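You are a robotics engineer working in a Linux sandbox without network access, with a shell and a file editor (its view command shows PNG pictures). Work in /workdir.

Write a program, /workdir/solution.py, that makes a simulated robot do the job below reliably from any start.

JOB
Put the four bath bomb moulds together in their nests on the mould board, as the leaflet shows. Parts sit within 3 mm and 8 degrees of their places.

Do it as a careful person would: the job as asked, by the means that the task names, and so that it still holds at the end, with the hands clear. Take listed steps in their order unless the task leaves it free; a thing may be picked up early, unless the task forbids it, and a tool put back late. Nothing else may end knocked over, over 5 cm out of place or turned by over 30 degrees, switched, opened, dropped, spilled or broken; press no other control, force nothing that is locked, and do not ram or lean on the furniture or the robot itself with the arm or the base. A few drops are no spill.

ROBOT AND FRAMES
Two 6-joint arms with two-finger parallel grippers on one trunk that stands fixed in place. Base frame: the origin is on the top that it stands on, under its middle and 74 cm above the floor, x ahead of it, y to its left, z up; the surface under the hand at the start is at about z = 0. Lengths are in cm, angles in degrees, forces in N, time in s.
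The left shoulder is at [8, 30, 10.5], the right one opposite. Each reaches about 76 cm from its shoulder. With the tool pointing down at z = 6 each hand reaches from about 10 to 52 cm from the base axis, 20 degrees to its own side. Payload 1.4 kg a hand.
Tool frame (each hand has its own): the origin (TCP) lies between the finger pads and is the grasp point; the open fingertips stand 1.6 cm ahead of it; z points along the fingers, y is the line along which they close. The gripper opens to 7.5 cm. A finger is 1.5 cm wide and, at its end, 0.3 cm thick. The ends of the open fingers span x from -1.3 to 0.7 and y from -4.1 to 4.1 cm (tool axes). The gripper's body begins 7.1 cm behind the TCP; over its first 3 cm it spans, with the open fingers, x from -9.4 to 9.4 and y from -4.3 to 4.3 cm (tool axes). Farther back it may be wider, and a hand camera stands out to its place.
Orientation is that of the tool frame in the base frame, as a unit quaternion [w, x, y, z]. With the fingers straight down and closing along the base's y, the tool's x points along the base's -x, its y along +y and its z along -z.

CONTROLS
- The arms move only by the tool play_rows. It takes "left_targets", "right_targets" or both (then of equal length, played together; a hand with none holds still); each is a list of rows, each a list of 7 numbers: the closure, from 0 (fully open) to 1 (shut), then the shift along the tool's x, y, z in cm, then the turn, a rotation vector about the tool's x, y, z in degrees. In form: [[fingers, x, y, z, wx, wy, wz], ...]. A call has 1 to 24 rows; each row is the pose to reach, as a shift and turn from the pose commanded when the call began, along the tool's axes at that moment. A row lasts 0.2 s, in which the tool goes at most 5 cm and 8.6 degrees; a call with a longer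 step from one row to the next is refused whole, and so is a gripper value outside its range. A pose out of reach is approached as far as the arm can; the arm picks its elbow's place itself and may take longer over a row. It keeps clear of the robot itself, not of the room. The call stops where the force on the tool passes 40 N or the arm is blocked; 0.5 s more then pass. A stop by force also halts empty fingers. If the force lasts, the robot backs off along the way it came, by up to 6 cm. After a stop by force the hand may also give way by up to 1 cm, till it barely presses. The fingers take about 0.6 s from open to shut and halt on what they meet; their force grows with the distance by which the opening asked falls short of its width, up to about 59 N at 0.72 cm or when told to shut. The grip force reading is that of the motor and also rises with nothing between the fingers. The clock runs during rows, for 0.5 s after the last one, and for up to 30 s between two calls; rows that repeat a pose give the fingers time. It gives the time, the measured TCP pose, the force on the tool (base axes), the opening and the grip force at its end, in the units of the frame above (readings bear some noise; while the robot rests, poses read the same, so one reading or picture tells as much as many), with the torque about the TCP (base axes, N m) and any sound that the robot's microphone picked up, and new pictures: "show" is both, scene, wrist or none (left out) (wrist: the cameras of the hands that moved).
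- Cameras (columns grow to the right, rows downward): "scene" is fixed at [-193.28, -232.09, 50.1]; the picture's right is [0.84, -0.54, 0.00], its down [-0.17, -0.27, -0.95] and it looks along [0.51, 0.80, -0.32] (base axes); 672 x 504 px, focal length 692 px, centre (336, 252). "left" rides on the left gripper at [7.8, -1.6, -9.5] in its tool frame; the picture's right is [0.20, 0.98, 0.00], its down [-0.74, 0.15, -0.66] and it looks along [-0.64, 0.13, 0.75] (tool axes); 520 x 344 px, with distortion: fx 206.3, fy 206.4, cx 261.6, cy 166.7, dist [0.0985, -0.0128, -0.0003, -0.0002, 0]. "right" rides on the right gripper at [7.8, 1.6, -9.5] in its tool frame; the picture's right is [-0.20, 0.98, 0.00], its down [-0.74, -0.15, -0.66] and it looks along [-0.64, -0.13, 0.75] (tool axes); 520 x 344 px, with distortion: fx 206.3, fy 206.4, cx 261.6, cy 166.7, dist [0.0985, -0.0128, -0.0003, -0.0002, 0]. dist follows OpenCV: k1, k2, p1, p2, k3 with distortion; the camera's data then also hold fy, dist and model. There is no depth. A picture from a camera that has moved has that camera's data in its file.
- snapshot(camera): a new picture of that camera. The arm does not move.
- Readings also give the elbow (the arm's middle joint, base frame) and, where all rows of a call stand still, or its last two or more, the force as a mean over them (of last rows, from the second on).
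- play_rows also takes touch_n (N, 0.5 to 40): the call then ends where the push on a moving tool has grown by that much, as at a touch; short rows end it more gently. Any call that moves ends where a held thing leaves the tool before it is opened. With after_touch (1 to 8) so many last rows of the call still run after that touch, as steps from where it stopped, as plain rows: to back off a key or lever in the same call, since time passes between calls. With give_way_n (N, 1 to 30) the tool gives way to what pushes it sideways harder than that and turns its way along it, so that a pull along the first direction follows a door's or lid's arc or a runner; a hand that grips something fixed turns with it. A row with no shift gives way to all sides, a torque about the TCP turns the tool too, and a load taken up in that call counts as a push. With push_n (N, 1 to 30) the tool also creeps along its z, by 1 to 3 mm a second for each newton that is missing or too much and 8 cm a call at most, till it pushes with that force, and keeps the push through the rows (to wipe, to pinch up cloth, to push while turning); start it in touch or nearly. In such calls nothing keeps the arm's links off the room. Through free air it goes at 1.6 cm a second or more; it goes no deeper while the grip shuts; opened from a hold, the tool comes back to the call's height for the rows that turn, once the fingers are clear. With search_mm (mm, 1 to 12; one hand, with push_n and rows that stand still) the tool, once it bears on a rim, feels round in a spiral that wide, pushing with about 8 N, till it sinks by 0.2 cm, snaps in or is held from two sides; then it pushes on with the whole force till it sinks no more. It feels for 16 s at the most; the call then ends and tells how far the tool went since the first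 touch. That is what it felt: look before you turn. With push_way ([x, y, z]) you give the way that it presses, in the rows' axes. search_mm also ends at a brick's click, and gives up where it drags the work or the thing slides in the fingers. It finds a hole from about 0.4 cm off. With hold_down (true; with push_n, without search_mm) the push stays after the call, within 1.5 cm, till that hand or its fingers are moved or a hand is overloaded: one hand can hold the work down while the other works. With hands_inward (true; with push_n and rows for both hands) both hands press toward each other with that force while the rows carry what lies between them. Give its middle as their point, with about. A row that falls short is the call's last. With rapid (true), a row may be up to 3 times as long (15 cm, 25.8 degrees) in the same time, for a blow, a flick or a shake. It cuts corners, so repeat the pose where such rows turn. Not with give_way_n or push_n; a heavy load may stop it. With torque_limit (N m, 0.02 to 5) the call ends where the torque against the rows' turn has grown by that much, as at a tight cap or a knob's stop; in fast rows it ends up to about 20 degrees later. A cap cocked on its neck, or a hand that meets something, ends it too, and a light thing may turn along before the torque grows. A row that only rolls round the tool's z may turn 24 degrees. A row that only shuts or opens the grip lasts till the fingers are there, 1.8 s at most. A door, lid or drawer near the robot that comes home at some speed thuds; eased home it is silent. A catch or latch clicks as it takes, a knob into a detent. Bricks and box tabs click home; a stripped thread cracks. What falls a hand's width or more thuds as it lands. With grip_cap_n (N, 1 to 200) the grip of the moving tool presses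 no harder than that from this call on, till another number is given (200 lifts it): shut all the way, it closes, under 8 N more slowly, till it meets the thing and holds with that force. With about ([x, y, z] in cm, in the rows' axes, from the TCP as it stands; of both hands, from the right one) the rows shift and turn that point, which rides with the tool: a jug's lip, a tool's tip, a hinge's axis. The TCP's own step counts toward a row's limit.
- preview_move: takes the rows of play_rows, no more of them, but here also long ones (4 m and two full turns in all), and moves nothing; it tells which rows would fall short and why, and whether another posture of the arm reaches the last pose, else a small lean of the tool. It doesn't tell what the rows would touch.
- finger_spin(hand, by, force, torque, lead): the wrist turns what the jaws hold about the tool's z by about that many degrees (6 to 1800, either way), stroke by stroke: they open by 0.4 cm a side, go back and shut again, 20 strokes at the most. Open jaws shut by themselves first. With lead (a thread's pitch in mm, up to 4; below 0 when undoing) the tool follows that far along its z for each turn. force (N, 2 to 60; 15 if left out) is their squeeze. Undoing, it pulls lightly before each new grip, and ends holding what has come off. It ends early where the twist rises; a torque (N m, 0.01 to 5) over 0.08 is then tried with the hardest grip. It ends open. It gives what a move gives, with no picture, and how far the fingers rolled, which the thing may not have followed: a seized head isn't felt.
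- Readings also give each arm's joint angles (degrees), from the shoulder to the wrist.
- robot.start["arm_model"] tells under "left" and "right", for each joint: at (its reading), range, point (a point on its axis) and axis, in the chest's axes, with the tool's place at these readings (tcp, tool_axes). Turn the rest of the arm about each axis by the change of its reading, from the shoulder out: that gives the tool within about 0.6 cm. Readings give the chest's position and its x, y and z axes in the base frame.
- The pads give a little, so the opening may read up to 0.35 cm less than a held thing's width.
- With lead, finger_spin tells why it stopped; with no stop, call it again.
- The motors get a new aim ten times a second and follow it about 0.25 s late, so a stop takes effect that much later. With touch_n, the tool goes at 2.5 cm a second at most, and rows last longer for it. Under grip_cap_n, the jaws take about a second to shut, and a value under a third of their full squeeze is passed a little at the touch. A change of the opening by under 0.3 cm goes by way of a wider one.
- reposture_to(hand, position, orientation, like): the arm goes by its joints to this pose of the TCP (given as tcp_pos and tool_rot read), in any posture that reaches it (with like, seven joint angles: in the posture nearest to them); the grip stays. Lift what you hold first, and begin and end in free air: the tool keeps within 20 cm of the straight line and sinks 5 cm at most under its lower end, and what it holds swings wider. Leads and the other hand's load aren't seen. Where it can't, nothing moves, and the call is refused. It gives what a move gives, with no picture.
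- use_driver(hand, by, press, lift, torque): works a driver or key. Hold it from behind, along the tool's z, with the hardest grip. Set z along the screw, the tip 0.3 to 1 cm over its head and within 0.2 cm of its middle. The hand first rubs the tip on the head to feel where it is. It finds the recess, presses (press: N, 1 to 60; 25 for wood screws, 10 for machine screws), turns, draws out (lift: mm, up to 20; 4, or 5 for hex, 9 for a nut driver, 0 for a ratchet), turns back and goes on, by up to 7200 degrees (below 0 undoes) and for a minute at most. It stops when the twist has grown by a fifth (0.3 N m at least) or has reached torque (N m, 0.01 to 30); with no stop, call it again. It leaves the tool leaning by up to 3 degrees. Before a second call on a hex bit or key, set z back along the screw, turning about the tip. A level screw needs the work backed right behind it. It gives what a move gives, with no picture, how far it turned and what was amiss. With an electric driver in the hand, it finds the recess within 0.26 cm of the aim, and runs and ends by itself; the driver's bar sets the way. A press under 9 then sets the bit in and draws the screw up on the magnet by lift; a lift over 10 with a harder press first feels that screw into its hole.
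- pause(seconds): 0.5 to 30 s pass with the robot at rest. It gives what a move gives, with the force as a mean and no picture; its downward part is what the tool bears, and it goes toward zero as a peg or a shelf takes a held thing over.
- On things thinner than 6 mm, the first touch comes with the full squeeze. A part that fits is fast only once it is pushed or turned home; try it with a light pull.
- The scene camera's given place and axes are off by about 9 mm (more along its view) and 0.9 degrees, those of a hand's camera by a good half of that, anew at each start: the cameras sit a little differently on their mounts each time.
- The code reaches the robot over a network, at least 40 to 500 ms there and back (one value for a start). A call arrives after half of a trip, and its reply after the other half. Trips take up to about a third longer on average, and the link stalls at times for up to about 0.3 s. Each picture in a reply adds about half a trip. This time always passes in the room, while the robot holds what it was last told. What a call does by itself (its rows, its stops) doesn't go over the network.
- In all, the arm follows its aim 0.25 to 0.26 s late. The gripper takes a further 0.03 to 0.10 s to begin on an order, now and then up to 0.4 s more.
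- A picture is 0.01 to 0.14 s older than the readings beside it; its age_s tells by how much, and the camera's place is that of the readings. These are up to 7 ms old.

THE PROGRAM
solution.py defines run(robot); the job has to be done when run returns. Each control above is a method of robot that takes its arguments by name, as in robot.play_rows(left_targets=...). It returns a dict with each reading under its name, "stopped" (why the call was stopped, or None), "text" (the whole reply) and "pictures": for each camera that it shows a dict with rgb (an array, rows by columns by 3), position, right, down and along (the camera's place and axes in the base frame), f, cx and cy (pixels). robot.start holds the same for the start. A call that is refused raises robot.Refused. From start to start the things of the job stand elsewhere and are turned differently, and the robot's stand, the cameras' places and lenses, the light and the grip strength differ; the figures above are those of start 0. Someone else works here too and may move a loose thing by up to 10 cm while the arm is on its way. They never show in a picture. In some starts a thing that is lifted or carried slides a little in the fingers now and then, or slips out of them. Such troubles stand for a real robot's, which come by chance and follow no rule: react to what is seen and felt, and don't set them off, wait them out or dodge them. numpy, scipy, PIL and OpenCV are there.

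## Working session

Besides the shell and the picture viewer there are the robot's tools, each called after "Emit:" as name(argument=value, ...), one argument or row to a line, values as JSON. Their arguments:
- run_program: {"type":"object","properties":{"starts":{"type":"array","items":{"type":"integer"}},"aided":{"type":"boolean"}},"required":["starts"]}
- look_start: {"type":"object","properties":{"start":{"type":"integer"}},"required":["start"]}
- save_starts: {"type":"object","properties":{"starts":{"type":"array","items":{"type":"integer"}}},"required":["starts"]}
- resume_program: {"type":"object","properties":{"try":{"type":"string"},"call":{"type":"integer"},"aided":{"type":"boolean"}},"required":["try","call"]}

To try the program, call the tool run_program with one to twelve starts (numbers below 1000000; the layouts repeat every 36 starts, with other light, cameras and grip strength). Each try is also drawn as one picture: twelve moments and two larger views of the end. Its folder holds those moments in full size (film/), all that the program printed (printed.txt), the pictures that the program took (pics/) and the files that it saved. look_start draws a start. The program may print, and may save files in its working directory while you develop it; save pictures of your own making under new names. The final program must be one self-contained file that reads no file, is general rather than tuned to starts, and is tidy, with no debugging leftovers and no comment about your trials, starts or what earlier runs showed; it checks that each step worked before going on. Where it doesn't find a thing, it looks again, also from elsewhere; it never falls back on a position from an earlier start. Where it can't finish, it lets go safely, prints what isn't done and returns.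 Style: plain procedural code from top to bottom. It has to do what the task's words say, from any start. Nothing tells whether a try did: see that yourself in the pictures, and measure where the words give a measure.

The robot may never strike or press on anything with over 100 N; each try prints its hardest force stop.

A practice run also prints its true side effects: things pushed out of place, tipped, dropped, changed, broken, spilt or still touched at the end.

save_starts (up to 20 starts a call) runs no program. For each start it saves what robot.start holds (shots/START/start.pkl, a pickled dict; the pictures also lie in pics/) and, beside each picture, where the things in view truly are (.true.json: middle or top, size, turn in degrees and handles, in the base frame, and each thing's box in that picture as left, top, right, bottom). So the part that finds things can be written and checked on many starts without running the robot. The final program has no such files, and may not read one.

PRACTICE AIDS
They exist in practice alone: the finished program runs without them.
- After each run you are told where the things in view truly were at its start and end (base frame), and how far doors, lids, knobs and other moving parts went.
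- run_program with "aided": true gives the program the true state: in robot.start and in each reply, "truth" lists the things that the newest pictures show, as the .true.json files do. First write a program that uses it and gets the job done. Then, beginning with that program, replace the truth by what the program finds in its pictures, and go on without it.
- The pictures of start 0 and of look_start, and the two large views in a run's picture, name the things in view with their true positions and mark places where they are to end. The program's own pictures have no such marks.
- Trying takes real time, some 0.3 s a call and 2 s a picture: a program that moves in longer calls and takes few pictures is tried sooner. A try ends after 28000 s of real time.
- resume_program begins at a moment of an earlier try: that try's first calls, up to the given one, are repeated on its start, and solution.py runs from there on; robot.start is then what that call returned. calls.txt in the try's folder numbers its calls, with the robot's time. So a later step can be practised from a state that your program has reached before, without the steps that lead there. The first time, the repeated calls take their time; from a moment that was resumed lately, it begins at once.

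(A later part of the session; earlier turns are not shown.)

View /workdir/tmp/m.png

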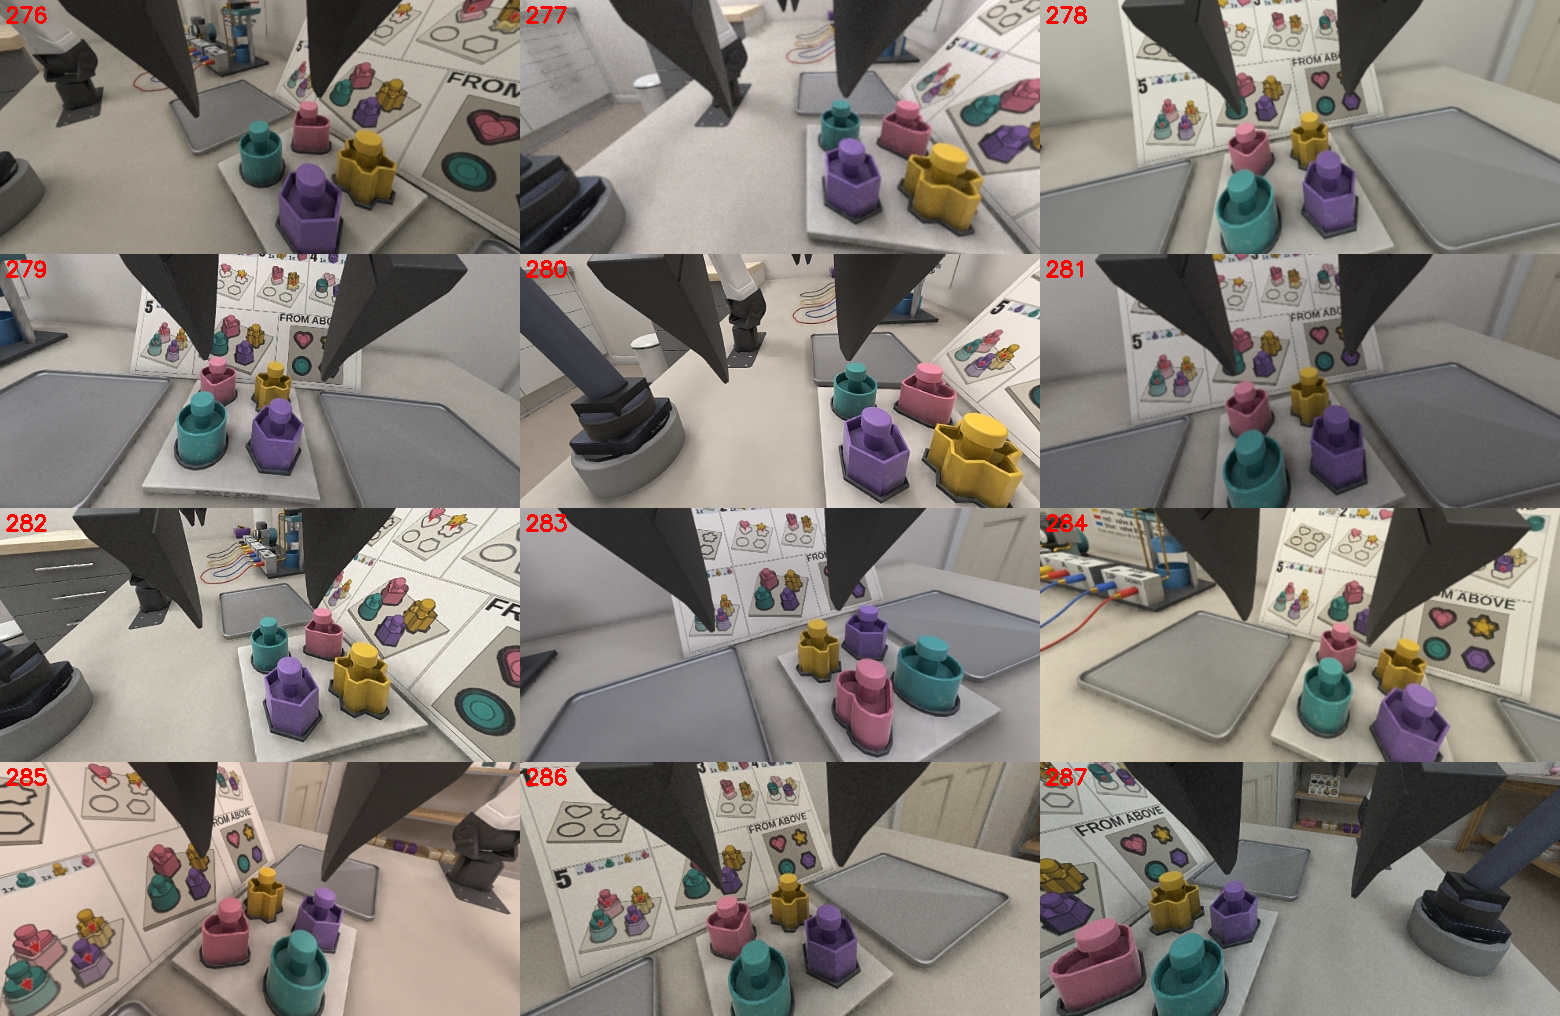

